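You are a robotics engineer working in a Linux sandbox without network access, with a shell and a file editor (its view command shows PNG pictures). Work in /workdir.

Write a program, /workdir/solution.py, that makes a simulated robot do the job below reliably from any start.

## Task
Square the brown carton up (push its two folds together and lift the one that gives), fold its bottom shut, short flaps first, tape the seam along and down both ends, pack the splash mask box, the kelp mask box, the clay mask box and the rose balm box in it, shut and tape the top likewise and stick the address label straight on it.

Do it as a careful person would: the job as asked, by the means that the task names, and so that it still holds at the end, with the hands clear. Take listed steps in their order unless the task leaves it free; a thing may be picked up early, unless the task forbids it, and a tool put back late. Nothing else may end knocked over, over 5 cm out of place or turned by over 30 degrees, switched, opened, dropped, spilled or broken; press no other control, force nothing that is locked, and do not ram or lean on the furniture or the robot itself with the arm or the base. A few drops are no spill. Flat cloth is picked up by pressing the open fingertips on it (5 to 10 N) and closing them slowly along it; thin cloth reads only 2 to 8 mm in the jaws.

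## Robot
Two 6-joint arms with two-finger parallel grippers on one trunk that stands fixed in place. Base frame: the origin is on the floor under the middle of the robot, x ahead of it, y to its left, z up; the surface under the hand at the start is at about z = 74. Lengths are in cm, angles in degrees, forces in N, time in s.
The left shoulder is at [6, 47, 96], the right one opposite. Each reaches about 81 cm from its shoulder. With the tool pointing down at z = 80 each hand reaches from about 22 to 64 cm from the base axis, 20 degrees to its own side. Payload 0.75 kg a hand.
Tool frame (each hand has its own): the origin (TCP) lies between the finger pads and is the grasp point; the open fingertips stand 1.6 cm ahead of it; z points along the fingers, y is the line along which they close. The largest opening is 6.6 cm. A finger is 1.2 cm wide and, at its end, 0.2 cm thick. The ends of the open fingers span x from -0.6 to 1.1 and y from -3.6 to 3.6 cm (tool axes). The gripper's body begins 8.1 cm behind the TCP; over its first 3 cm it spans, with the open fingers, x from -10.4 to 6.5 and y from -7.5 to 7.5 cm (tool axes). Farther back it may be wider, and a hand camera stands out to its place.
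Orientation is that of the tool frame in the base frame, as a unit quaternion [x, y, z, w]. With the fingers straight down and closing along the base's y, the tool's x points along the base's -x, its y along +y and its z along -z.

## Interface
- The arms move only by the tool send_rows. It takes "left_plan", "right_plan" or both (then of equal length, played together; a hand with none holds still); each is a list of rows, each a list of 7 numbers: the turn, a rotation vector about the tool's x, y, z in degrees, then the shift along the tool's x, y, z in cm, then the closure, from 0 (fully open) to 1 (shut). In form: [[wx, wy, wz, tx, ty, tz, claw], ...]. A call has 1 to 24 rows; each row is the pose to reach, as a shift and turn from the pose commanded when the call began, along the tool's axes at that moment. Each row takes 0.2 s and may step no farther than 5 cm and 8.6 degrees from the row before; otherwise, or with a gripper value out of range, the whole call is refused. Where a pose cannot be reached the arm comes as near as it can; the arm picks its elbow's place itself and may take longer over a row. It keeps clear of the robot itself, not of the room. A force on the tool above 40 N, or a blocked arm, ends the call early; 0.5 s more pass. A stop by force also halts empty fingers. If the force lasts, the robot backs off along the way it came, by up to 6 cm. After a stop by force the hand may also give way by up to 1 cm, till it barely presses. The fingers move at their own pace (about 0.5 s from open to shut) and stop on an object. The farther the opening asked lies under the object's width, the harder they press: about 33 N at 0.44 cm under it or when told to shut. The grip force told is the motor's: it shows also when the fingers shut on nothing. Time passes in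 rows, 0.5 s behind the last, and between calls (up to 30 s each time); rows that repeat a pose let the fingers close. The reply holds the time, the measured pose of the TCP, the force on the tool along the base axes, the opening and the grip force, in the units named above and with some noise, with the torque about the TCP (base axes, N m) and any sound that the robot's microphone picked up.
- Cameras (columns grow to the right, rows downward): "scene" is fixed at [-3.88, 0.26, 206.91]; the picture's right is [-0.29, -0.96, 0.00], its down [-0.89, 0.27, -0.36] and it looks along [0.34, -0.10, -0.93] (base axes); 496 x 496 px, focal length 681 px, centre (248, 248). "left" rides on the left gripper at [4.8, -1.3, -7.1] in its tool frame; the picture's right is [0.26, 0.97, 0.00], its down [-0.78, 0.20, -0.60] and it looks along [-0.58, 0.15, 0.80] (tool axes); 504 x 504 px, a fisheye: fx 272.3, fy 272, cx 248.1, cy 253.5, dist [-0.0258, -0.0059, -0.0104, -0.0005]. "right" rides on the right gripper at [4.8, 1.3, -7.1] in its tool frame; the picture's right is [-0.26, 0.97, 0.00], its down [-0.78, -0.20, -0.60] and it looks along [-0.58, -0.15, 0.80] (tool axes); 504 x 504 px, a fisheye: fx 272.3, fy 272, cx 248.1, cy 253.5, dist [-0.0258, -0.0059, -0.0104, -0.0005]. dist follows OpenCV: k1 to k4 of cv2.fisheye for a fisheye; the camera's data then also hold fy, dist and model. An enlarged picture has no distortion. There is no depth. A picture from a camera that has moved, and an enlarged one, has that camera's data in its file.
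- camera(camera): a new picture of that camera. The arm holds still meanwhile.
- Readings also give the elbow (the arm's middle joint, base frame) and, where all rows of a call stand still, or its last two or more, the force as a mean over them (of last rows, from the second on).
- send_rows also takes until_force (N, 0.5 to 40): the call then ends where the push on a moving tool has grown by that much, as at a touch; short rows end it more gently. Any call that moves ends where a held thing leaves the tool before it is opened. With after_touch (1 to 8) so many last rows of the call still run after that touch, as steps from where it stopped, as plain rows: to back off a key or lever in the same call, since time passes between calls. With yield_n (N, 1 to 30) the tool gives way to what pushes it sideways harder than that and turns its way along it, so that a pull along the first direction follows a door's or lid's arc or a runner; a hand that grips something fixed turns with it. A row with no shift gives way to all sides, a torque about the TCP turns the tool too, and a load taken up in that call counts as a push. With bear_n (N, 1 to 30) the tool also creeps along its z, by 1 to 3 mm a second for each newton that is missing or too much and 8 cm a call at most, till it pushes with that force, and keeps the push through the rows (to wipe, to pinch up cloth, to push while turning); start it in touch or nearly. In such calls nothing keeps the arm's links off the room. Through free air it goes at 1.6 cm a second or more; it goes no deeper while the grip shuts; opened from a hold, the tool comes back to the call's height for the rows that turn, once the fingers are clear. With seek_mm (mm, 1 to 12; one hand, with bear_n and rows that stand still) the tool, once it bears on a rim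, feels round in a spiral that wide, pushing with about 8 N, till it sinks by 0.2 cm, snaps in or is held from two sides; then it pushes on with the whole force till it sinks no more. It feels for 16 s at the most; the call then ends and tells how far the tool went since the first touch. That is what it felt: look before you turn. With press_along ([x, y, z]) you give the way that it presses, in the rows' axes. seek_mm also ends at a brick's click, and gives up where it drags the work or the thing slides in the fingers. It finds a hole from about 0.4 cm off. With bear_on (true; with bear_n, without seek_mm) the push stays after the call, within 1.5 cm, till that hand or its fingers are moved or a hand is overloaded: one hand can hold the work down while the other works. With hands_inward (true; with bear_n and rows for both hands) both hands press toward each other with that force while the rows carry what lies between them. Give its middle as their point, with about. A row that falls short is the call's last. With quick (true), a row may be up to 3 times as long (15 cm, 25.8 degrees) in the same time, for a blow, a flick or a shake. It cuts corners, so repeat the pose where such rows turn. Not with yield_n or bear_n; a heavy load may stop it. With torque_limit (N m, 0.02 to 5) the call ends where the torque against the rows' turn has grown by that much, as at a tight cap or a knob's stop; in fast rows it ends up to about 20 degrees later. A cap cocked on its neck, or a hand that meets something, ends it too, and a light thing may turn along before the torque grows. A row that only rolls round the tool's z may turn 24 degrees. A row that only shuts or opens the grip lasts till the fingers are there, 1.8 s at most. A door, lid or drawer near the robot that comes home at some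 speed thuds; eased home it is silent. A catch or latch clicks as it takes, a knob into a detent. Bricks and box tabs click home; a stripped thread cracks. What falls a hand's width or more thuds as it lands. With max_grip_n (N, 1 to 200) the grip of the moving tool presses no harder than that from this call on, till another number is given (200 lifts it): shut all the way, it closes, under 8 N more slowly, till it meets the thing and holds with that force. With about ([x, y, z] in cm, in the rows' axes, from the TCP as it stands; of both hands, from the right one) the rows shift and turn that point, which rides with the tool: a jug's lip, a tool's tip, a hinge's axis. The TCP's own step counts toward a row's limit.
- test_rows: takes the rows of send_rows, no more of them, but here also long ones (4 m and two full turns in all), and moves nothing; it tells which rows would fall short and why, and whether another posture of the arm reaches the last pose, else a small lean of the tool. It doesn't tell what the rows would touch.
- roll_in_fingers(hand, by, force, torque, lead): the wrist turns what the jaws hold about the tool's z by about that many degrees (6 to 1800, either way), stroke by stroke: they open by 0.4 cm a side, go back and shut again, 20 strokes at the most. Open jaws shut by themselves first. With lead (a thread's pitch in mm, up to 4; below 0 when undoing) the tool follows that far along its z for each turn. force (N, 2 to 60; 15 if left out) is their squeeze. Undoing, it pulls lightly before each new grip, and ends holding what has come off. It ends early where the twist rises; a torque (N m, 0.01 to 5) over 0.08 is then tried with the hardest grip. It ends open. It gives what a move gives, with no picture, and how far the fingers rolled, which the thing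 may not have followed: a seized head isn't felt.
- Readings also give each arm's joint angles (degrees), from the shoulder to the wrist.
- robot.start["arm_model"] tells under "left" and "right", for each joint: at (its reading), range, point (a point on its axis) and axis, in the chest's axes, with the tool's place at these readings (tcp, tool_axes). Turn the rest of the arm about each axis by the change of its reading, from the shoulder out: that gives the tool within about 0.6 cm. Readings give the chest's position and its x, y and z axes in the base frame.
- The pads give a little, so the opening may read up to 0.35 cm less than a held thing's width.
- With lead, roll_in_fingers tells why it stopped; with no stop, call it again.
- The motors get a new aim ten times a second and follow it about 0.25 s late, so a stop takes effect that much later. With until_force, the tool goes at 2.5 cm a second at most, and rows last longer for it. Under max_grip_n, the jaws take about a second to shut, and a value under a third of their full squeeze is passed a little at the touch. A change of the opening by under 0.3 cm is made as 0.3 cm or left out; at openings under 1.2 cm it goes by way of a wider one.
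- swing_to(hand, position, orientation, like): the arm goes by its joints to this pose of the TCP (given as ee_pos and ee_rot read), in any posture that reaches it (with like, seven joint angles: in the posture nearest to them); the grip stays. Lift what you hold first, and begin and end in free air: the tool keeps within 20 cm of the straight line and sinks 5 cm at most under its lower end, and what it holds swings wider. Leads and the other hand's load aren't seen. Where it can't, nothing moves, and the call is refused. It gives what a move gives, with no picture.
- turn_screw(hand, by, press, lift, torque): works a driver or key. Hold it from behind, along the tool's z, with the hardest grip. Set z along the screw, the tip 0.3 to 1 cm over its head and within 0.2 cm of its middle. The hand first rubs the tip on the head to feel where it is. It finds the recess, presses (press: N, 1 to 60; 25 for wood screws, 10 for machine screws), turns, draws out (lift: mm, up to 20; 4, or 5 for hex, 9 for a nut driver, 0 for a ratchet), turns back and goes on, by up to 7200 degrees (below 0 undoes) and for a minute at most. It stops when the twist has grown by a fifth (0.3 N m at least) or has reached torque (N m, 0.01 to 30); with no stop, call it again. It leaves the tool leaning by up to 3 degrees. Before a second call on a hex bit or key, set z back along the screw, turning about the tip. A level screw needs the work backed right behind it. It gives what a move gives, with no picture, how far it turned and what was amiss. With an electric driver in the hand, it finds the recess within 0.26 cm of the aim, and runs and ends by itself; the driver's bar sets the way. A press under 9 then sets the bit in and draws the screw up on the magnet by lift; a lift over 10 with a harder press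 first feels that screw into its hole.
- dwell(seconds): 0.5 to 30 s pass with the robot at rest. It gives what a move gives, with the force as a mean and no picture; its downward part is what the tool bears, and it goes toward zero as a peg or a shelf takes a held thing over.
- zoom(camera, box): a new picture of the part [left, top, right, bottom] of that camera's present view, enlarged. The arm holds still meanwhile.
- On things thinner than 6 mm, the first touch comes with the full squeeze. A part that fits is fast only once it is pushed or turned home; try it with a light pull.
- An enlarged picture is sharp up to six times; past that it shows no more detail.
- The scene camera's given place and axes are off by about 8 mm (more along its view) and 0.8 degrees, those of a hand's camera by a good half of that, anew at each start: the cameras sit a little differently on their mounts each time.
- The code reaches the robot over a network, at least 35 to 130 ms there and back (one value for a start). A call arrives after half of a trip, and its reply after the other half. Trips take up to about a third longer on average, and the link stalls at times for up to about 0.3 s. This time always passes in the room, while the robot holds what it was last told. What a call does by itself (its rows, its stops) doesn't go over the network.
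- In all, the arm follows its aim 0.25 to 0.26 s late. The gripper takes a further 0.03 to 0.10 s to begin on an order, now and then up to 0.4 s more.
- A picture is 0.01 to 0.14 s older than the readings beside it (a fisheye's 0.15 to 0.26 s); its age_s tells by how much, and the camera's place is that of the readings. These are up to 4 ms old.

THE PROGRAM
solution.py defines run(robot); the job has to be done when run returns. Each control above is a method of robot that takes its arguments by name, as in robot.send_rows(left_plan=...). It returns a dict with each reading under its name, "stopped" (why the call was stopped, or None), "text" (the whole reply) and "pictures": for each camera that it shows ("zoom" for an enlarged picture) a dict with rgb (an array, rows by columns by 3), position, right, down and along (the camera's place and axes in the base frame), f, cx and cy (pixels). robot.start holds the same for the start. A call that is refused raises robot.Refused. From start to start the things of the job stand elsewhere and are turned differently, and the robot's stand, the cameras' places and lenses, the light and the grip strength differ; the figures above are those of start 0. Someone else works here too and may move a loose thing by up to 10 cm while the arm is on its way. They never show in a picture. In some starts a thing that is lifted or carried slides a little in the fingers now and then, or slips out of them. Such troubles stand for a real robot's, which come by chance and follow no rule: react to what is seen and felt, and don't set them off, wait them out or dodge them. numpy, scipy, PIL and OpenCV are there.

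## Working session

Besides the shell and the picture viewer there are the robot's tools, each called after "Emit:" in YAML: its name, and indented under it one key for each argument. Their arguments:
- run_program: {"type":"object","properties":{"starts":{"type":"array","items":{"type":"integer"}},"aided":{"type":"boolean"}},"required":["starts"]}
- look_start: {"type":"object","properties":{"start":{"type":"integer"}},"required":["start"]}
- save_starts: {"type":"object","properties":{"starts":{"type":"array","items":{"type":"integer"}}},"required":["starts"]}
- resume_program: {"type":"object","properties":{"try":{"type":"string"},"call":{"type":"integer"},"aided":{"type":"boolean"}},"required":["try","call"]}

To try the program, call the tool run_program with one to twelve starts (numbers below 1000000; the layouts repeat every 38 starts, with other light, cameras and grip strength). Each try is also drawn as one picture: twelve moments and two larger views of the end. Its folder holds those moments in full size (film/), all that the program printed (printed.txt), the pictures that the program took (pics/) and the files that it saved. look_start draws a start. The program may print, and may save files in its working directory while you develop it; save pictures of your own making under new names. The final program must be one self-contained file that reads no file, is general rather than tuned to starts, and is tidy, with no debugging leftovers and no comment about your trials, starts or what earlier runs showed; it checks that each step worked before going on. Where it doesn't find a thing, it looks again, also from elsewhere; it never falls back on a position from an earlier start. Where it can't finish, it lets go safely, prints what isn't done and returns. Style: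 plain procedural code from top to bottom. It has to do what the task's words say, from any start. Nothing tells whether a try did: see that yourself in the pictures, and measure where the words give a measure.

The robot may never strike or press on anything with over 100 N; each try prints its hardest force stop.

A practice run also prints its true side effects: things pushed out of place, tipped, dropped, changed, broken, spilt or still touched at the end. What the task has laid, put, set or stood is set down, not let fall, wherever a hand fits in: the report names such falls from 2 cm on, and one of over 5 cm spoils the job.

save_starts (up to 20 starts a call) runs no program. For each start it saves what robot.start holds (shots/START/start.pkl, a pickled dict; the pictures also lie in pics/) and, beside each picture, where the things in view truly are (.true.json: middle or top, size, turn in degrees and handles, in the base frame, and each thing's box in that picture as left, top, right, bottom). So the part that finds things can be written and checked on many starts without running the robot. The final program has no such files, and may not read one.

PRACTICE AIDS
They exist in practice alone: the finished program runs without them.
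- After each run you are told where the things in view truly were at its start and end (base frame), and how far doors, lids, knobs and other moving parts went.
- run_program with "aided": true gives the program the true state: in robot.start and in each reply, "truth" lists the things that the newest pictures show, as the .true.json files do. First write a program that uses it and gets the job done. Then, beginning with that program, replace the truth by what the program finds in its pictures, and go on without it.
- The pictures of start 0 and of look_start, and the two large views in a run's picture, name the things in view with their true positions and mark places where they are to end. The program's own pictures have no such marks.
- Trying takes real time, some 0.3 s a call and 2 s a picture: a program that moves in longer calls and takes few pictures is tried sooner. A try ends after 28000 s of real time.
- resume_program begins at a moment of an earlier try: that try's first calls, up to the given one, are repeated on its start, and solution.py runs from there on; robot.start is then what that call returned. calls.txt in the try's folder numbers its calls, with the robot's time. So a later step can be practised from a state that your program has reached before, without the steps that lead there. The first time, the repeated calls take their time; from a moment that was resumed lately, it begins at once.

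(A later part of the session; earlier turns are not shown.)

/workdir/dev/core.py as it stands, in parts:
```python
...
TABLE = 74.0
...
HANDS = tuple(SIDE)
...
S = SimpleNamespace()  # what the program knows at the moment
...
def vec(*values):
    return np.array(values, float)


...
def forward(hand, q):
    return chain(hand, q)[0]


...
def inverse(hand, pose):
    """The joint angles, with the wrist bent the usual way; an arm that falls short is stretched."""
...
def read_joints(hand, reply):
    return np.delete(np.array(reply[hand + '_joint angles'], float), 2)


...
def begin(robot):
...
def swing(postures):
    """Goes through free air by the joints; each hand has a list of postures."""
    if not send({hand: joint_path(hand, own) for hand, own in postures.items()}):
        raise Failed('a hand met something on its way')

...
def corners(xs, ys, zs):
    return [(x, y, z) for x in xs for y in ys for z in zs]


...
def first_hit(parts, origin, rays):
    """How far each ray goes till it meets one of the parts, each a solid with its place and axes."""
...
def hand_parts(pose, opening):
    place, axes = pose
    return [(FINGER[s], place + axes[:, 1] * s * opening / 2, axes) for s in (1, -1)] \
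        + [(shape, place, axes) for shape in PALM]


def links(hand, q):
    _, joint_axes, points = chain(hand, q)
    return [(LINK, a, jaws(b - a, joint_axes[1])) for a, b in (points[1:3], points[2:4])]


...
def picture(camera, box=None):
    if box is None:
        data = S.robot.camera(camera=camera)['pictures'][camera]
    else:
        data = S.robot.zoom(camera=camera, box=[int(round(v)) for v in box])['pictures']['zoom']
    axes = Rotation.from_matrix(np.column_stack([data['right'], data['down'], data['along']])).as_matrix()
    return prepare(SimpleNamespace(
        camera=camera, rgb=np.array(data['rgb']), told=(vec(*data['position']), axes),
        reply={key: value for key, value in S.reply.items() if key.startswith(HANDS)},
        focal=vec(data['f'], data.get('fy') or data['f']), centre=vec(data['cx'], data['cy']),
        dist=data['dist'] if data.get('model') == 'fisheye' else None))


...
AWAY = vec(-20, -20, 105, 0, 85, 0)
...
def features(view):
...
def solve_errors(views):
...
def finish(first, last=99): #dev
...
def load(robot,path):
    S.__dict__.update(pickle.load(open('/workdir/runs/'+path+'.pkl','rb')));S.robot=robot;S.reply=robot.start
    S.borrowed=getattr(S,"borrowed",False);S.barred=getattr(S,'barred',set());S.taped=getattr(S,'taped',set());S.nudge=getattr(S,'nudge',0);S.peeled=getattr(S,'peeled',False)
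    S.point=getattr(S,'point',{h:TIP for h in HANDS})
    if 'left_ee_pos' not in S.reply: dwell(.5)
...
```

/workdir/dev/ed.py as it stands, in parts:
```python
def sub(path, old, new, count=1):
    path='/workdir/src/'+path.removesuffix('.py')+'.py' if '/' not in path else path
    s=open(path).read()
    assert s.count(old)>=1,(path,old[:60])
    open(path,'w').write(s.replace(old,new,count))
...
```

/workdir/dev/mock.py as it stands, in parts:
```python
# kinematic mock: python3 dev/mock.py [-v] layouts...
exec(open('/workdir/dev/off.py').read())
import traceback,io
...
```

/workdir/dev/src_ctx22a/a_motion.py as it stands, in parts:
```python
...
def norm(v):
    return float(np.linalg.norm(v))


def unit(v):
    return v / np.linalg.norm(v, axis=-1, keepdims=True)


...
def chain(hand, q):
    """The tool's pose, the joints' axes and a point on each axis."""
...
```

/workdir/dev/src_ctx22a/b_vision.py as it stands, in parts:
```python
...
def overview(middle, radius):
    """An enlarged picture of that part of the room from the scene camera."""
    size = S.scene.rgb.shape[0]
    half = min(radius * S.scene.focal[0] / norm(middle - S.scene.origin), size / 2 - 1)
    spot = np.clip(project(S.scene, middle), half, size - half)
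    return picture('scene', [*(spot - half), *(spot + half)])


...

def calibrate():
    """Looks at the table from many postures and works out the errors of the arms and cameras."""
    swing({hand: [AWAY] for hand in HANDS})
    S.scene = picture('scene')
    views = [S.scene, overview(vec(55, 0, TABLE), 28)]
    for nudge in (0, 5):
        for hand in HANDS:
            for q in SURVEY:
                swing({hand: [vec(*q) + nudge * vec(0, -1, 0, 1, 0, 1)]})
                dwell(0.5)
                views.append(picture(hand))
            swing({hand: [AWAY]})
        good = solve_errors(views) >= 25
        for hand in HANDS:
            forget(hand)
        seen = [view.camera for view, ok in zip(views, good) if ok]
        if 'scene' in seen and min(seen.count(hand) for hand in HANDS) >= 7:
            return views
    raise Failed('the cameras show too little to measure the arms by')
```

View /workdir/view/b.png

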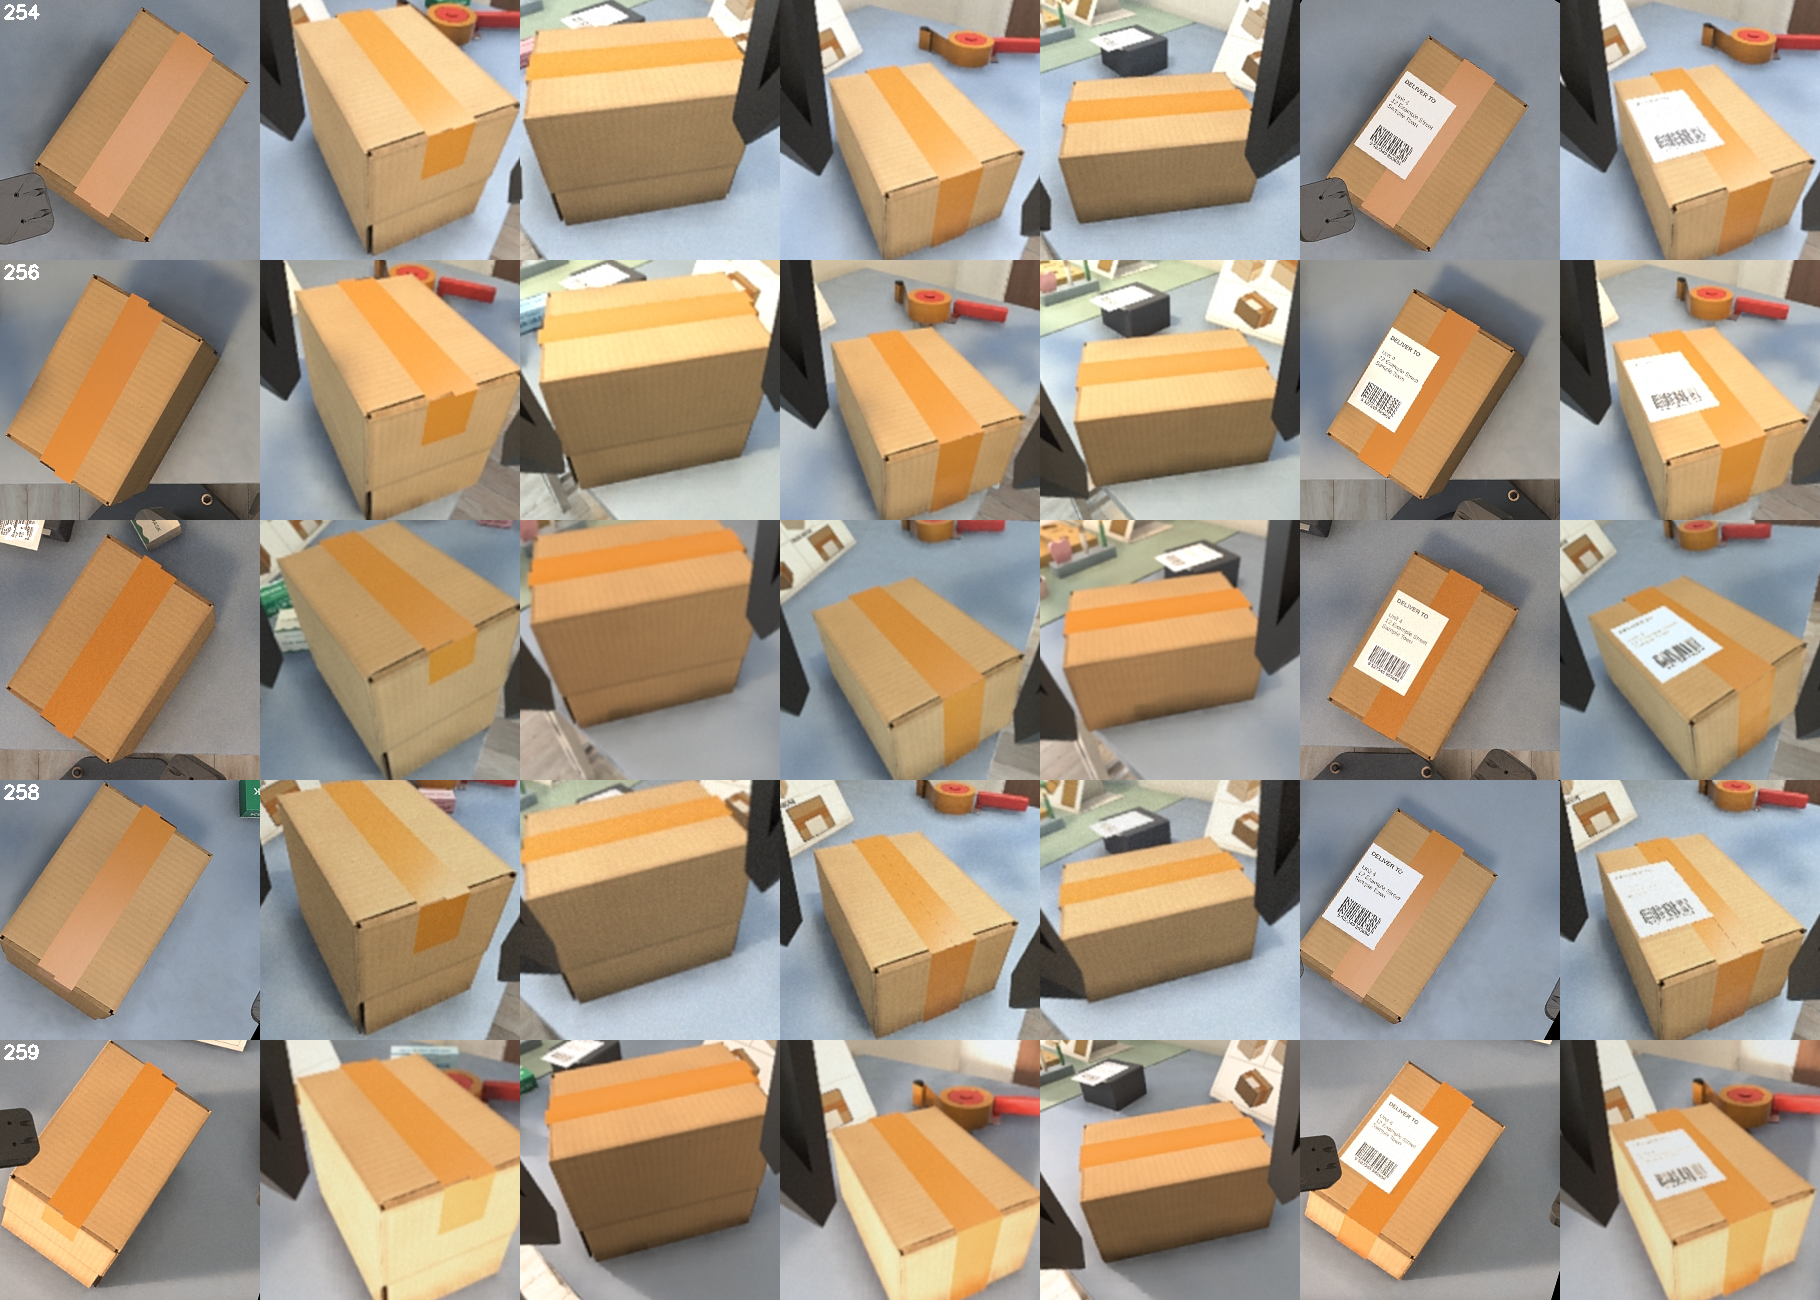

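View /workdir/view/a.png

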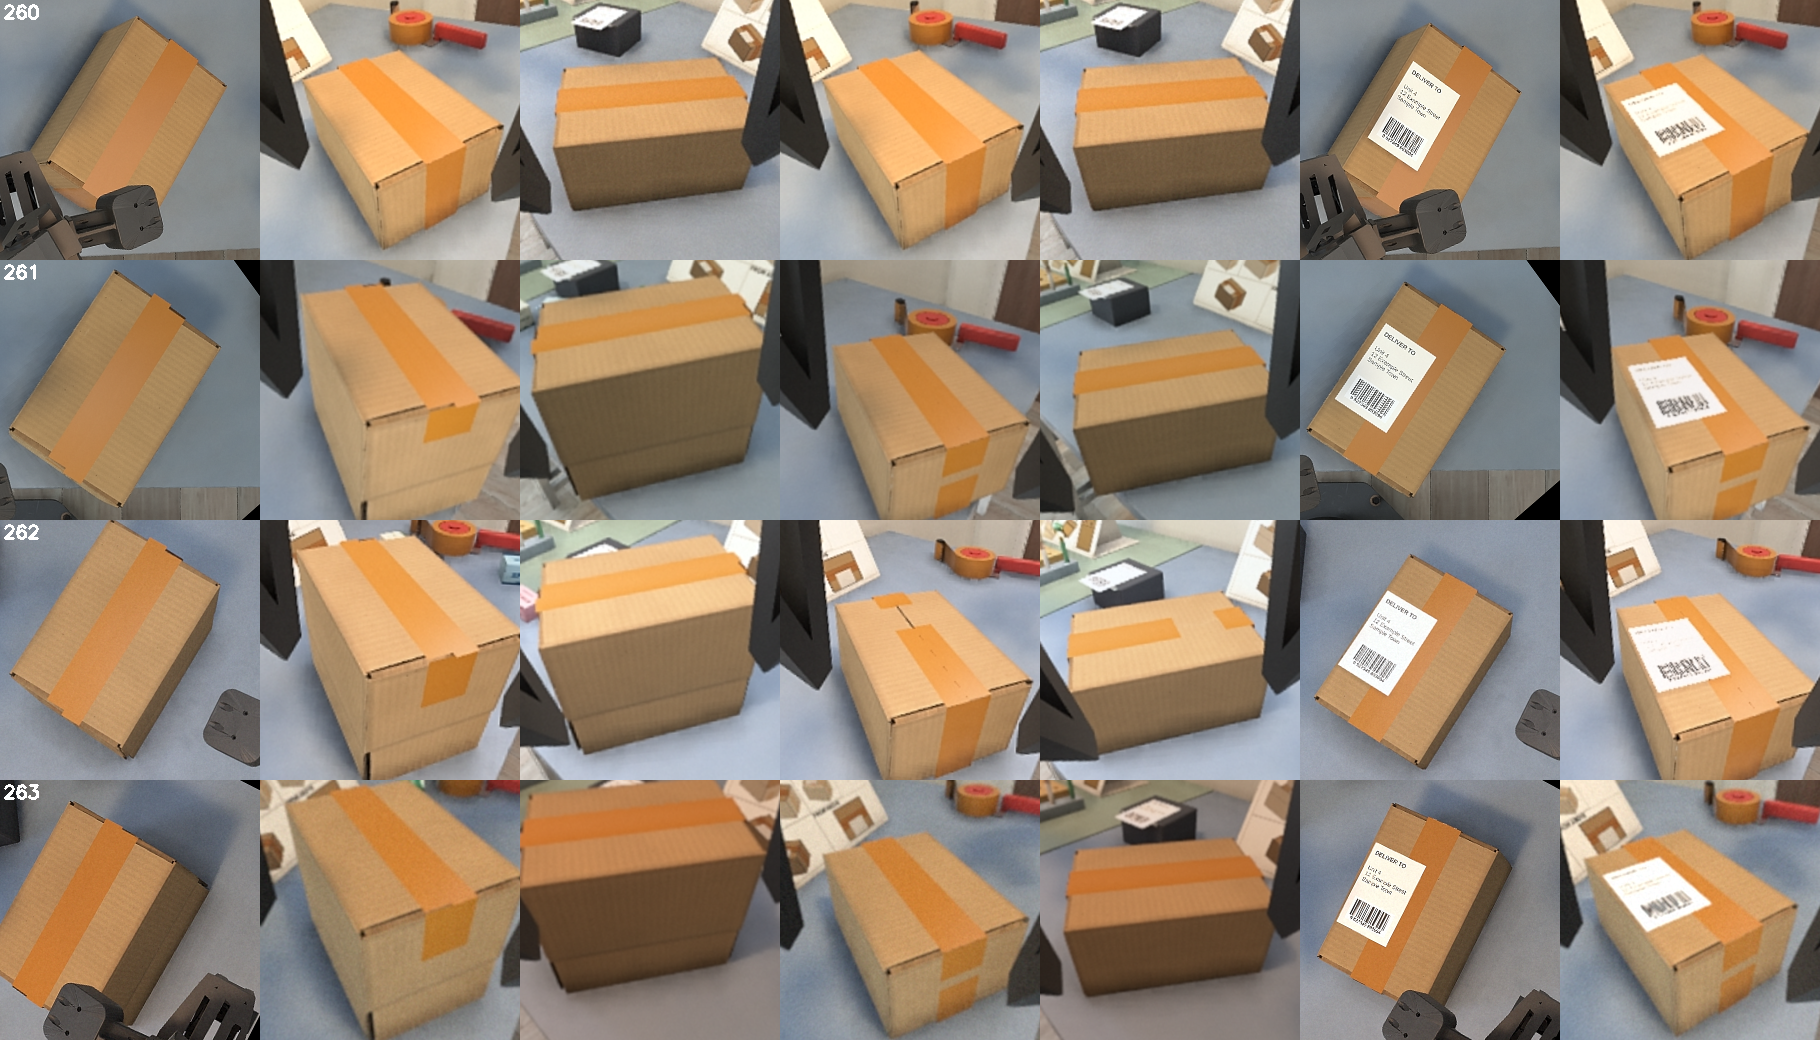

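```bash
cd /workdir; ls runs/153_start255/pics/*.png | wc -l; python3 - <<'E'
import cv2,glob,os,numpy as np
fs=sorted(glob.glob('runs/153_start255/pics/*.png'),key=lambda f:int(os.path.basename(f).split('_')[0]))[3:29]
print([os.path.basename(f) for f in fs[:4]])
pick=[fs[k] for k in (0,1,2,4,6,9,14,16,18,21)]
ims=[cv2.resize(cv2.imread(f),(380,380),interpolation=cv2.INTER_AREA) for f in pick]
cv2.imwrite('view/a.png',np.vstack([np.hstack(ims[:5]),np.hstack(ims[5:])]))
E
cat > /tmp/cal.py <<'E'
import json,sys
exec(open('/workdir/dev/off.py').read())
log=print
def replay(run):
    fs=sorted(glob.glob(f'/workdir/runs/{run}/pics/*.png'),key=lambda f:int(f.split('/')[-1].split('_')[0]))[3:53]
    S.zero={h:np.zeros(6) for h in HANDS};S.mount={c:np.zeros(6) for c in HANDS+('scene',)};views=[]
    for f in fs:
        c=f.split('_')[-1][:-4];d=json.load(open(f[:-3]+'json'));d['rgb']=cv2.imread(f)[...,::-1].copy();reply={}
        for h,s in (('left',-1),('right',1)):
            p,A=forward(h,AWAY)
            if h==c:
                M=Rotation.from_matrix(np.array([[-.26*s,.97,0],[-.78,-.2*s,-.6],[-.58,-.15*s,.8]]).T).as_matrix()
                A=Rotation.from_matrix(np.column_stack([d['right'],d['down'],d['along']])).as_matrix()@M.T
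                p=vec(*d['position'])-A@vec(4.8,1.3*s,-7.1)
            reply.update({h+'_ee_pos':p,h+'_ee_rot':Rotation.from_matrix(A).as_quat(),h+'_width':6.6,h+'_joint angles':np.insert(inverse(h,(p,A)),2,0)})
        S.reply=reply;S.robot=SimpleNamespace(camera=lambda camera:{'pictures':{camera:d}},zoom=lambda camera,box:{'pictures':{'zoom':d}})
        views.append(picture('scene',[0,0,1,1]) if c=='zoom' else picture(c))
    return views
E
cat > /tmp/c2.py <<'E'
exec(open('/tmp/cal.py').read())
for run in sys.argv[1:]:
    V=replay(run)[:26];print(run,[len(features(v)[0]) for v in V]);print(solve_errors(V).astype(int));print(S.zero,S.mount)
E
python3 /tmp/c2.py 153_start255 153_start257
```

```text
203
['002_scene.png', '003_zoom.png', '007_left.png', '010_left.png']
153_start255 [57, 9, 520, 725, 566, 535, 695, 640, 764, 567, 587, 663, 682, 584, 651, 632, 950, 913, 771, 598, 903, 853, 754, 878, 940, 395]
[  9   0 131 184 195 155 213 207 204 127 162 161 171  42 233 148 292 361 269 209 252 232 200 292 296  28]
{'left': array([-0.17,  0.29, -0.24,  0.53, -0.47, -0.02]), 'right': array([ 0.08,  0.17,  0.08, -0.23, -0.82,  0.41])} {'left': array([-0.91, -0.2 ,  0.94,  0.29,  0.1 ,  0.01]), 'right': array([-0.04, -0.03,  0.32,  0.39,  0.39,  0.01]), 'scene': array([-0.11,  0.61,  0.24,  0.7 ,  0.05,  0.56])}
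153_start257 [944, 503, 920, 1069, 839, 597, 738, 775, 736, 668, 867, 884, 812, 1031, 786, 913, 876, 1000, 718, 785, 788, 885, 664, 1137, 1106, 691]
[134  76 237 353 264 179 277 231 151 114 230 196 182 119 323 288 318 395 253 284 206 244 172 423 383 154]
{'left': array([ 1.54,  0.45, -0.67, -4.71,  1.52, -1.14]), 'right': array([-0.74,  0.1 , -0.37,  2.01,  1.32, -0.54])} {'left': array([-0.57, -0.17,  0.02,  0.02, -0.29,  0.03]), 'right': array([ 0.11,  0.02,  0.1 ,  0.06,  0.1 , -0.01]), 'scene': array([-0.76,  0.42,  1.96,  0.21, -0.81,  0.99])}
```

View /workdir/view/a.png

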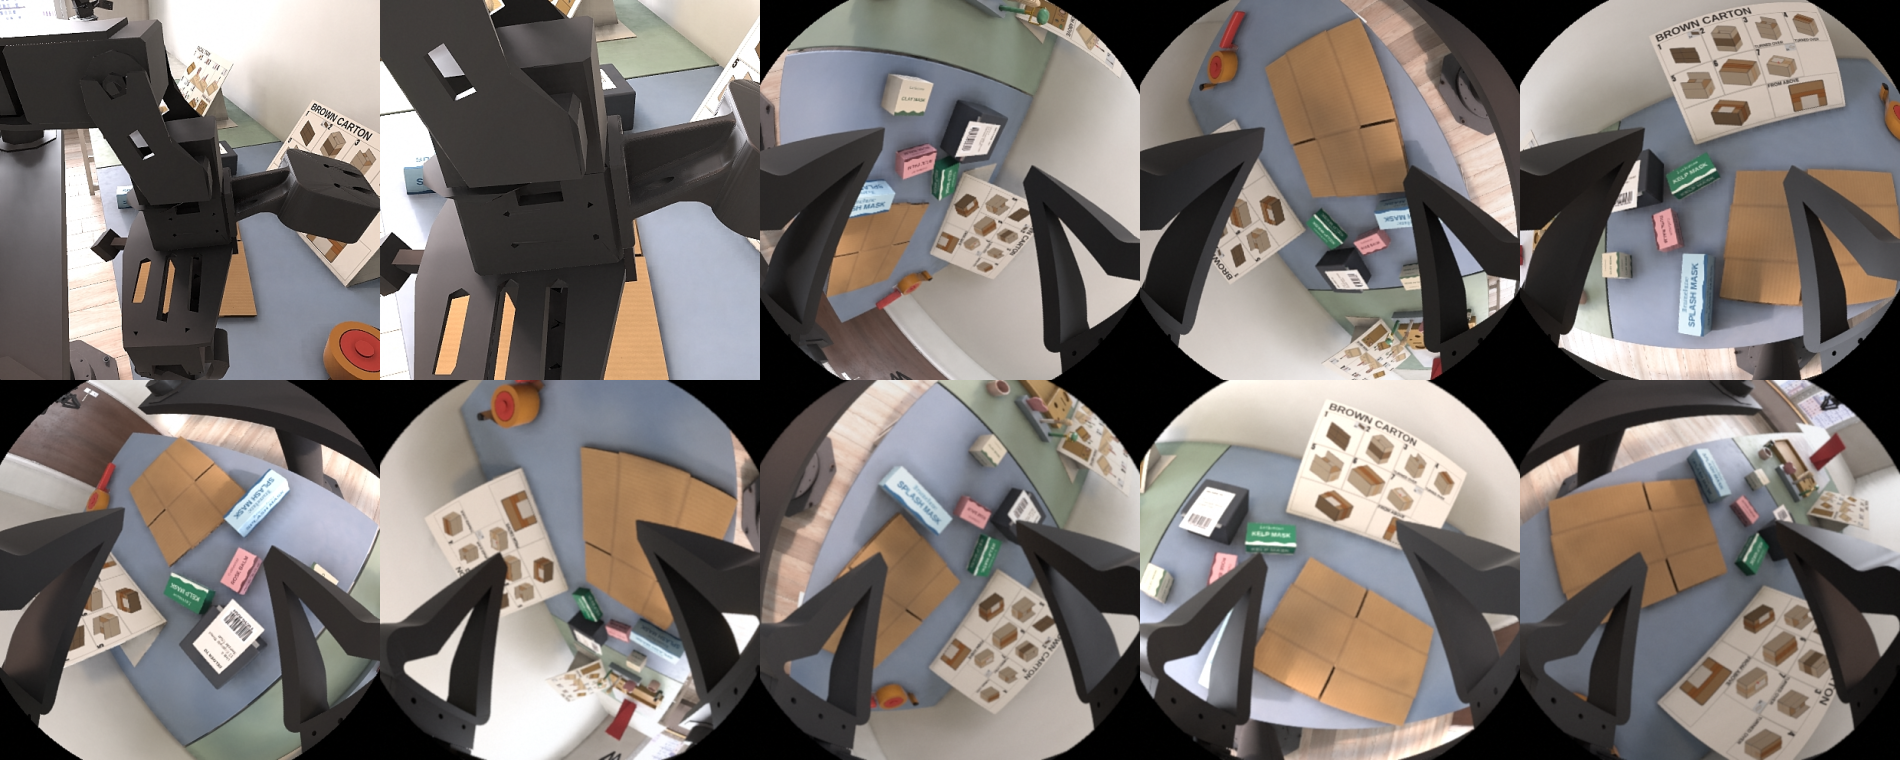

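```bash
cd /workdir; grep -n "AWAY\|S\.scene\|overview(" src/*.py | cut -c1-170; sed -n '/^def park/,/^def [a-z]/p' src/d_things.py | head -14; sed -n '/^def survey/,$p' src/d_things.py; sed -n '/^def raised/,/^def travel/p' src/d_things.py; cat runs/153_start255/pics/002_scene.json; echo; cat > /tmp/c3.py <<'E'
exec(open('/tmp/cal.py').read())
print('AWAY',forward('right',AWAY)[0],chain('right',AWAY)[2].round(0).tolist())
grid=np.array(corners(np.arange(26,68,4),np.arange(-50,35,4),(78,)),float)
def hidden(o,h,q):
    parts=hand_parts(forward(h,q),6.6)+links(h,q);return (first_hit(parts,o,unit(grid-o))<np.linalg.norm(grid-o,axis=1)).mean()
seen={}
for f in glob.glob('/workdir/runs/*/pics/000_scene.json')+glob.glob('/workdir/shots/*/pics/000_scene.json'):
    o=vec(*json.load(open(f))['position']);seen[tuple(o.round())]=(f.split('/')[3],o)
R=sorted(((hidden(o,'left',AWAY),hidden(o,'right',AWAY),n,o) for n,o in seen.values()),key=lambda r:-max(r[:2]))
print(len(R))
for r in R[:14]:
    h='left' if r[0]>r[1] else 'right'
    print('%.2f %.2f'%r[:2],r[2],r[3].round(),[round(hidden(r[3],h,AWAY+vec(*d)),2) for d in ((-25,0,0,0,0,0),(-50,0,0,0,0,0),(25,0,0,0,0,0),(0,-25,0,0,0,0),(0,-25,-40,0,0,0),(0,0,-50,0,0,0))])
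E
python3 /tmp/c3.py; grep -n "^RANGE\|^LIMIT" -A2 src/a_motion.py
```

```text
src/b_vision.py:115:def overview(middle, radius):
src/b_vision.py:117:    size = S.scene.rgb.shape[0]
src/b_vision.py:118:    half = min(radius * S.scene.focal[0] / norm(middle - S.scene.origin), size / 2 - 1)
src/b_vision.py:119:    spot = np.clip(project(S.scene, middle), half, size - half)
src/b_vision.py:166:AWAY = vec(-20, -20, 105, 0, 85, 0)
src/b_vision.py:282:    swing({hand: [AWAY] for hand in HANDS})
src/b_vision.py:283:    S.scene = picture('scene')
src/b_vision.py:284:    views = [S.scene, overview(vec(55, 0, TABLE), 28)]
src/b_vision.py:291:            swing({hand: [AWAY]})
src/d_things.py:170:    ways.append([raised(start, 30), AWAY, raised(goal, 30)])
src/d_things.py:183:        travel(hand, forward(hand, AWAY))
src/d_things.py:201:    views, hand = [overview(middle, radius + 6)], 'left' if middle[1] > 0 else 'right'
src/d_things.py:288:    return [overview(target, radius)] + [picture(hand) for hand in hands]
def park(*hands):
    for hand in hands:
        travel(hand, forward(hand, AWAY))


# ---------------------------------------------------------------- finding things

ZONES = [vec(48, y, TABLE) for y in (20, -20, -58)]
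FOUND = 0.42  # the support that a thing has where it truly is, at the least


def watching(hand, target, back, height, side=0):
def survey():
    """Finds the job's things, the table's height and near edge, and what else stands about."""
    views = calibrate()
    zones = [look_round(middle, 24, (-50, 50)) for middle in ZONES]
    fresh, heights = [view for zone in zones for view in zone[2]], []
    S.parts['others'] = other_things(9)
    doubt = {name: 1 - best_match(name, zones[:2], [SHAPES[name]], 14)[0] for name in BOXES}
    # the rose balm box's shape also fits a part of the kelp mask box, so that one is found before it
    doubt['rose balm box'] = max(doubt['rose balm box'], doubt['kelp mask box'])
    for name in sorted(SHAPES, key=lambda name: doubt.get(name, 0)):
        if not find(name, zones[1:] if name == 'gun' else zones[:2], [SHAPES[name]], 0.48 if name in BOXES else FOUND, 14):
            seek(name)
        heights.append(S.table + fit(model_of(name), (*S.spot[name][:3], 0), (0.3, 0.3, 0.5, 0.3), views + fresh,
                                     others(name, 'others'))[0][3])
        S.table = np.median(heights)
    log('heights', vec(*heights)) #dev
    for name in SHAPES:
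        confirm(name, fresh)
    note_carton(S.spot['carton'], 'on its side', 2, OPEN)
    rim = block((0, 0.01), (-65, 10), (-0.01, 0))
    S.near = max((fit(lambda x: [(rim, vec(x[0], 0, S.table), about_z(x[1]))], (x, 0), (0.6, 1),
                      views + fresh, others('others'), (1, 0.2)) for x in np.arange(20, 37, 1.5)),
                 key=lambda result: result[1])[0][0]
    points = cloud(others('others'))
    S.span = points[:, 1].min(), points[:, 1].max() + 4
    S.parts['others'] = other_things(0.5)
def raised(q, by):
    return q + by * vec(0, -1, 0.3, 0, 0, 0)


def travel(hand, pose):
{"position": [26.59, -73.95, 131.67], "right": [0.9495, -0.3137, 0.0], "down": [-0.1724, -0.5219, -0.8354], "along": [0.262, 0.7932, -0.5497], "f": 452.3, "cx": 248.0, "cy": 248.0, "age_s": 0.027}
AWAY [ 32.96 -56.81 109.14] [[6.0, -47.0, 96.0], [6.0, -47.0, 96.0], [2.0, -45.0, 126.0], [30.0, -56.0, 129.0], [30.0, -56.0, 129.0], [30.0, -56.0, 129.0]]
118
0.81 0.00 134_start153 [ 11.  67. 135.] [np.float64(1.0), np.float64(1.0), np.float64(0.57), np.float64(0.69), np.float64(0.0), np.float64(0.0)]
0.00 0.79 153_start255 [ 27. -74. 132.] [np.float64(0.69), np.float64(0.0), np.float64(0.4), np.float64(0.04), np.float64(0.0), np.float64(0.0)]
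0.00 0.64 142_start232 [ 15. -81. 141.] [np.float64(0.98), np.float64(0.5), np.float64(0.35), np.float64(0.39), np.float64(0.0), np.float64(0.0)]
0.00 0.01 36 [ 16. -47. 208.] [np.float64(0.0), np.float64(0.0), np.float64(0.12), np.float64(0.02), np.float64(0.0), np.float64(0.02)]
0.00 0.00 130_start114 [ -2.  -1. 208.] [np.float64(0.0), np.float64(0.0), np.float64(0.0), np.float64(0.0), np.float64(0.0), np.float64(0.0)]
0.00 0.00 10 [ 36. -16. 174.] [np.float64(0.0), np.float64(0.0), np.float64(0.0), np.float64(0.0), np.float64(0.0), np.float64(0.0)]
0.00 0.00 13 [ 26. -14. 177.] [np.float64(0.0), np.float64(0.0), np.float64(0.0), np.float64(0.0), np.float64(0.0), np.float64(0.0)]
0.00 0.00 24 [ 30.  -2. 177.] [np.float64(0.0), np.float64(0.0), np.float64(0.0), np.float64(0.0), np.float64(0.0), np.float64(0.0)]
0.00 0.00 146_start247 [ 26.   3. 180.] [np.float64(0.0), np.float64(0.0), np.float64(0.0), np.float64(0.0), np.float64(0.0), np.float64(0.0)]
0.00 0.00 146_start248 [ 22.  22. 192.] [np.float64(0.0), np.float64(0.0), np.float64(0.0), np.float64(0.0), np.float64(0.0), np.float64(0.0)]
0.00 0.00 123_start117 [ 19.  -2. 180.] [np.float64(0.0), np.float64(0.0), np.float64(0.0), np.float64(0.0), np.float64(0.0), np.float64(0.0)]
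0.00 0.00 19 [ 24.   0. 180.] [np.float64(0.0), np.float64(0.0), np.float64(0.0), np.float64(0.0), np.float64(0.0), np.float64(0.0)]
0.00 0.00 17 [ 23.   1. 176.] [np.float64(0.0), np.float64(0.0), np.float64(0.0), np.float64(0.0), np.float64(0.0), np.float64(0.0)]
0.00 0.00 130_start145 [ 25.  -0. 174.] [np.float64(0.0), np.float64(0.0), np.float64(0.0), np.float64(0.0), np.float64(0.0), np.float64(0.0)]
120:LIMITS = np.array([[-175, 175], [-104, 70], [2, 178], [-175, 175], [12, 126], [-175, 175]])
121-FRICTION = vec(0.33, 0.68, 0.52, 0.25, 0.25, 0.35)  # how far each joint trails its aim
122-STIFFNESS = vec(1.4, 5.4, 4.5, 0.68, 1.6, 0.4)  # N m a degree
```

```bash
cd /workdir; python3 - <<'E'
exec(open('/workdir/dev/ed.py').read())
sub('b_vision','''def calibrate():
''','''def scene_views():
    S.scene = picture('scene')
    return [S.scene, overview(vec(55, 0, TABLE), 28)]


def openness(views):
    """How much of the table's picture the arms leave open."""
    return (views[1].depth > 900).mean()


def calibrate():
''')
sub('b_vision',"""    S.scene = picture('scene')
    views = [S.scene, overview(vec(55, 0, TABLE), 28)]
    for nudge""","""    views = scene_views()
    for nudge""")
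sub('b_vision',"""                views.append(picture(hand))
            swing({hand: [AWAY]})
        good = solve_errors(views) >= 25
""","""                views.append(picture(hand))
                if openness(views) < 0.7:  # an arm stood before the scene camera
                    views[:2] = max(views[:2], scene_views(), key=openness)
            swing({hand: [AWAY]})
        good = solve_errors(views) >= 25
        log('calibrated', openness(views), solve_errors(views)) #dev
        S.scene = views[0]
""")
E
sed -n '/^def scene_views/,$p' src/b_vision.py; cat > /tmp/c4.py <<'E'
exec(open('/tmp/cal.py').read().replace('[3:53]','[3:5]'))
print([(r[-3:],round(float(openness(replay(r.split('/')[-1]))),2)) for r in sorted(glob.glob('/workdir/runs/14[23]_*')+glob.glob('/workdir/runs/153_*'))])
E
python3 /tmp/c4.py; dev/mk.sh <<'E'
def run(robot):
    begin(robot);finish(0,1);log({k:v.round(1) for k,v in S.spot.items()},S.table)
E
```

```text
def scene_views():
    S.scene = picture('scene')
    return [S.scene, overview(vec(55, 0, TABLE), 28)]


def openness(views):
    """How much of the table's picture the arms leave open."""
    return (views[1].depth > 900).mean()


def calibrate():
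    """Looks at the table from many postures and works out the errors of the arms and cameras."""
    swing({hand: [AWAY] for hand in HANDS})
    views = scene_views()
    for nudge in (0, 5):
        for hand in HANDS:
            for q in SURVEY:
                swing({hand: [vec(*q) + nudge * vec(0, -1, 0, 1, 0, 1)]})
                dwell(0.5)
                views.append(picture(hand))
                if openness(views) < 0.7:  # an arm stood before the scene camera
                    views[:2] = max(views[:2], scene_views(), key=openness)
            swing({hand: [AWAY]})
        good = solve_errors(views) >= 25
        log('calibrated', openness(views), solve_errors(views)) #dev
        S.scene = views[0]
        for hand in HANDS:
            forget(hand)
        seen = [view.camera for view, ok in zip(views, good) if ok]
        if 'scene' in seen and min(seen.count(hand) for hand in HANDS) >= 7:
            return views
    raise Failed('the cameras show too little to measure the arms by')

[('230', 1.0), ('231', 1.0), ('232', 0.25), ('233', 1.0), ('234', 1.0), ('235', 1.0), ('236', 1.0), ('237', 1.0), ('238', 1.0), ('239', 1.0), ('240', 1.0), ('241', 1.0), ('242', 1.0), ('243', 1.0), ('244', 1.0), ('245', 1.0), ('246', 1.0), ('247', 1.0), ('248', 1.0), ('249', 1.0), ('250', 1.0), ('251', 1.0), ('252', 1.0), ('253', 1.0), ('254', 1.0), ('255', 0.12), ('256', 1.0), ('257', 1.0), ('258', 1.0), ('259', 1.0), ('260', 1.0), ('261', 1.0), ('262', 1.0), ('263', 1.0)]
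```

Emit:
run_program:
  starts: [255]
  aided: true

```text
start 255: the program ran to its end; ended at 220 s after 140 calls; force stops 0; side effects: none; picture: runs/154_start255/film.png
truly, at the start (base frame, cm): splash mask box middle [39.2, 10.4, 76.3], turned -11.0 degrees; brown carton inside top [42.6, -5.7, 81.8], turned -107.0 degrees; kelp mask box middle [63.8, 8.7, 75.8], turned -75.0 degrees; clay mask box middle [46.5, 29.5, 76.3], turned -1.0 degrees; rose balm box middle [52.9, 15.7, 75.6], turned -172.0 degrees; address label middle [63.0, 23.0, 81.5], turned -93.0 degrees; brown carton front bottom flap middle [38.4, -4.3, 74.2], turned to 0.0 degrees (shut 90.0, open 0.0); brown carton left bottom flap middle [39.8, -1.1, 74.8], turned to 0.0 degrees (shut 90.0, open 0.0); brown carton back bottom flap middle [33.9, -18.7, 75.1], turned to 0.0 degrees (shut 90.0, open 0.0); brown carton right bottom flap middle [33.2, -22.1, 74.4], turned to -0.0 degrees (shut 90.0, open 0.0); brown carton left wall middle [48.4, -3.8, 74.8], turned to 2.0 degrees (shut 90.0, open 0.0); brown carton back wall middle [42.9, -21.5, 75.1], turned to 178.0 degrees (shut 90.0, open 0.0); brown carton right wall middle [41.8, -24.8, 74.4], turned to 2.0 degrees (shut 90.0, open 0.0); brown carton left top flap middle [57.0, -6.5, 74.8], turned to 0.0 degrees (shut 90.0, open 0.0); brown carton front top flap middle [56.3, -9.9, 74.2], turned to 0.0 degrees (shut 90.0, open 0.0); brown carton back top flap middle [51.8, -24.2, 75.1], turned to 0.0 degrees (shut 90.0, open 0.0)
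truly, at the end (base frame, cm): brown carton middle [47.3, -7.1, 74.2], turned -107.0 degrees; splash mask box middle [39.2, 10.4, 76.3], turned -11.0 degrees; kelp mask box middle [63.8, 8.7, 75.8], turned -75.0 degrees; clay mask box middle [46.5, 29.5, 76.3], turned -1.0 degrees; rose balm box middle [52.9, 15.7, 75.6], turned -172.0 degrees; address label middle [63.0, 23.0, 81.5], turned -93.0 degrees; kelp oil vial middle [34.7, 54.2, 76.8], turned -90.0 degrees; pink massage stone middle [48.2, 51.8, 78.5], turned -90.0 degrees; small pink bowl middle [38.2, 46.7, 75.8], turned -90.0 degrees; drying stand middle [53.7, 51.7, 75.5], turned -90.0 degrees; bamboo tray middle [47.7, 70.2, 75.5], turned -90.0 degrees; red tape gun middle [60.8, -51.7, 76.9], turned 17.0 degrees
truly, parts that move: brown carton front bottom flap turns from 90 (shut) to 0 (open) degrees: 0 at the start, 0 to 0 on the way, 0 at the end; brown carton left bottom flap turns from 90 (shut) to 0 (open) degrees: 0 at the start, 0 to 0 on the way, 0 at the end; brown carton back bottom flap turns from 90 (shut) to 0 (open) degrees: 0 at the start, 0 to 0 on the way, 0 at the end; brown carton right bottom flap turns from 90 (shut) to 0 (open) degrees: -0 at the start, -0 to -0 on the way, -0 at the end; brown carton left wall turns from 90 (shut) to 0 (open) degrees: 2 at the start, 2 to 2 on the way, 2 at the end; brown carton back wall turns from 90 (shut) to 0 (open) degrees: 178 at the start, 178 to 178 on the way, 178 at the end; brown carton right wall turns from 90 (shut) to 0 (open) degrees: 2 at the start, 2 to 2 on the way, 2 at the end; brown carton left top flap turns from 90 (shut) to 0 (open) degrees: 0 at the start, 0 to 0 on the way, 0 at the end
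SAVED s0 212.3
SAVED s1 218.2
The carton is packed, taped and labelled.
```

```bash
cd /workdir; cut -c1-420 runs/154_start255/log.txt | tail -26
```

```text
== 0 find the things 0.0 cpu 0
calibrated 0.8551638917793964 [133.  81. 169. 228. 201. 155. 249. 242. 218. 133. 141. 180. 185.  44. 234. 173. 320. 369. 309. 202. 265. 265. 195. 299. 347.  24.]
find splash mask box [ 39.39  10.4  169.18] 0.58 next ['0.46'] cpu 31
find kelp mask box [ 63.94   8.71 104.78] 0.59 next ['0.45'] cpu 42
find clay mask box [46.66 29.5  89.13] 0.69 next ['0.33'] cpu 49
find rose balm box [53.05 15.71  8.06] 0.64 next ['0.61'] cpu 56
find carton [  47.56   -7.24 -107.29] 0.52 next ['0.33'] cpu 82
find feeder [ 65.78  22.8  -92.77] 0.62 next ['0.46'] cpu 93
find gun [ 64.27 -49.72  16.42] 0.71 next ['0.25'] cpu 111
find clay mask box [46.68 29.54 -1.01] 0.71 next ['0.39'] cpu 118
find kelp mask box [ 64.03   8.71 104.77] 0.63 next ['0.44'] cpu 128
find rose balm box [53.12 15.67  8.26] 0.70 next ['0.46'] cpu 135
find splash mask box [ 39.38  10.43 169.18] 0.56 next ['0.39'] cpu 147
heights [73.79 73.75 73.74 73.83 73.71 73.76 73.9 ]
confirm 181.2 carton True [  47.66   -7.21 -107.33] d [ 0.1   0.03 -0.03] 0.55
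confirm 181.2 feeder True [ 65.79  22.8  -92.81] d [ 0.01  0.   -0.05] 0.63
confirm 181.2 gun True [ 64.27 -49.72  16.43] d [0.   0.   0.01] 0.68
confirm 181.2 splash True [ 39.4   10.52 169.89] d [0.01 0.09 0.71] 0.57
confirm 181.2 kelp m True [ 64.02   8.71 105.08] d [-0.02  0.    0.31] 0.63
confirm 181.2 clay m True [46.68 29.54 -1.06] d [-0.   -0.   -0.06] 0.71
confirm 181.2 rose b True [53.11 15.67  8.1 ] d [-0.   -0.   -0.16] 0.71
== 1 plan the room 212.3 cpu 149
plan F [41. -6.  0.] 2.9 P [ 37.  -2. -27.] row 1 ['lr', 'lr', 'lr', 'lr']
{'carton': array([  47.7,   -7.2, -107.3]), 'feeder': array([ 65.8,  22.8, -92.8]), 'gun': array([ 64.3, -49.7,  16.4]), 'clay mask box': array([46.7, 29.5, -1.1]), 'kelp mask box': array([ 64. ,   8.7, 105.1]), 'rose balm box': array([53.1, 15.7,  8.1]), 'splash mask box': array([ 39.4,  10.5, 169.9])} 73.76406731034463
```

```bash
cd /workdir; dev/final.sh; cp -r src dev/src_ctx22b; cp solution.py dev/cand_155.py; diff dev/cand_153.py solution.py
```

```text
undefined set()
unused set()
S unread set() S unset set()
2554 lines, longest 134 []
669a670,679
> def scene_views():
>     S.scene = picture('scene')
>     return [S.scene, overview(vec(55, 0, TABLE), 28)]
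> 
> 
> def openness(views):
>     """How much of the table's picture the arms leave open."""
>     return (views[1].depth > 900).mean()
> 
> 
673,674c683
<     S.scene = picture('scene')
<     views = [S.scene, overview(vec(55, 0, TABLE), 28)]
---
>     views = scene_views()
680a690,691
>                 if openness(views) < 0.7:  # an arm stood before the scene camera
>                     views[:2] = max(views[:2], scene_views(), key=openness)
682a694
>         S.scene = views[0]
```

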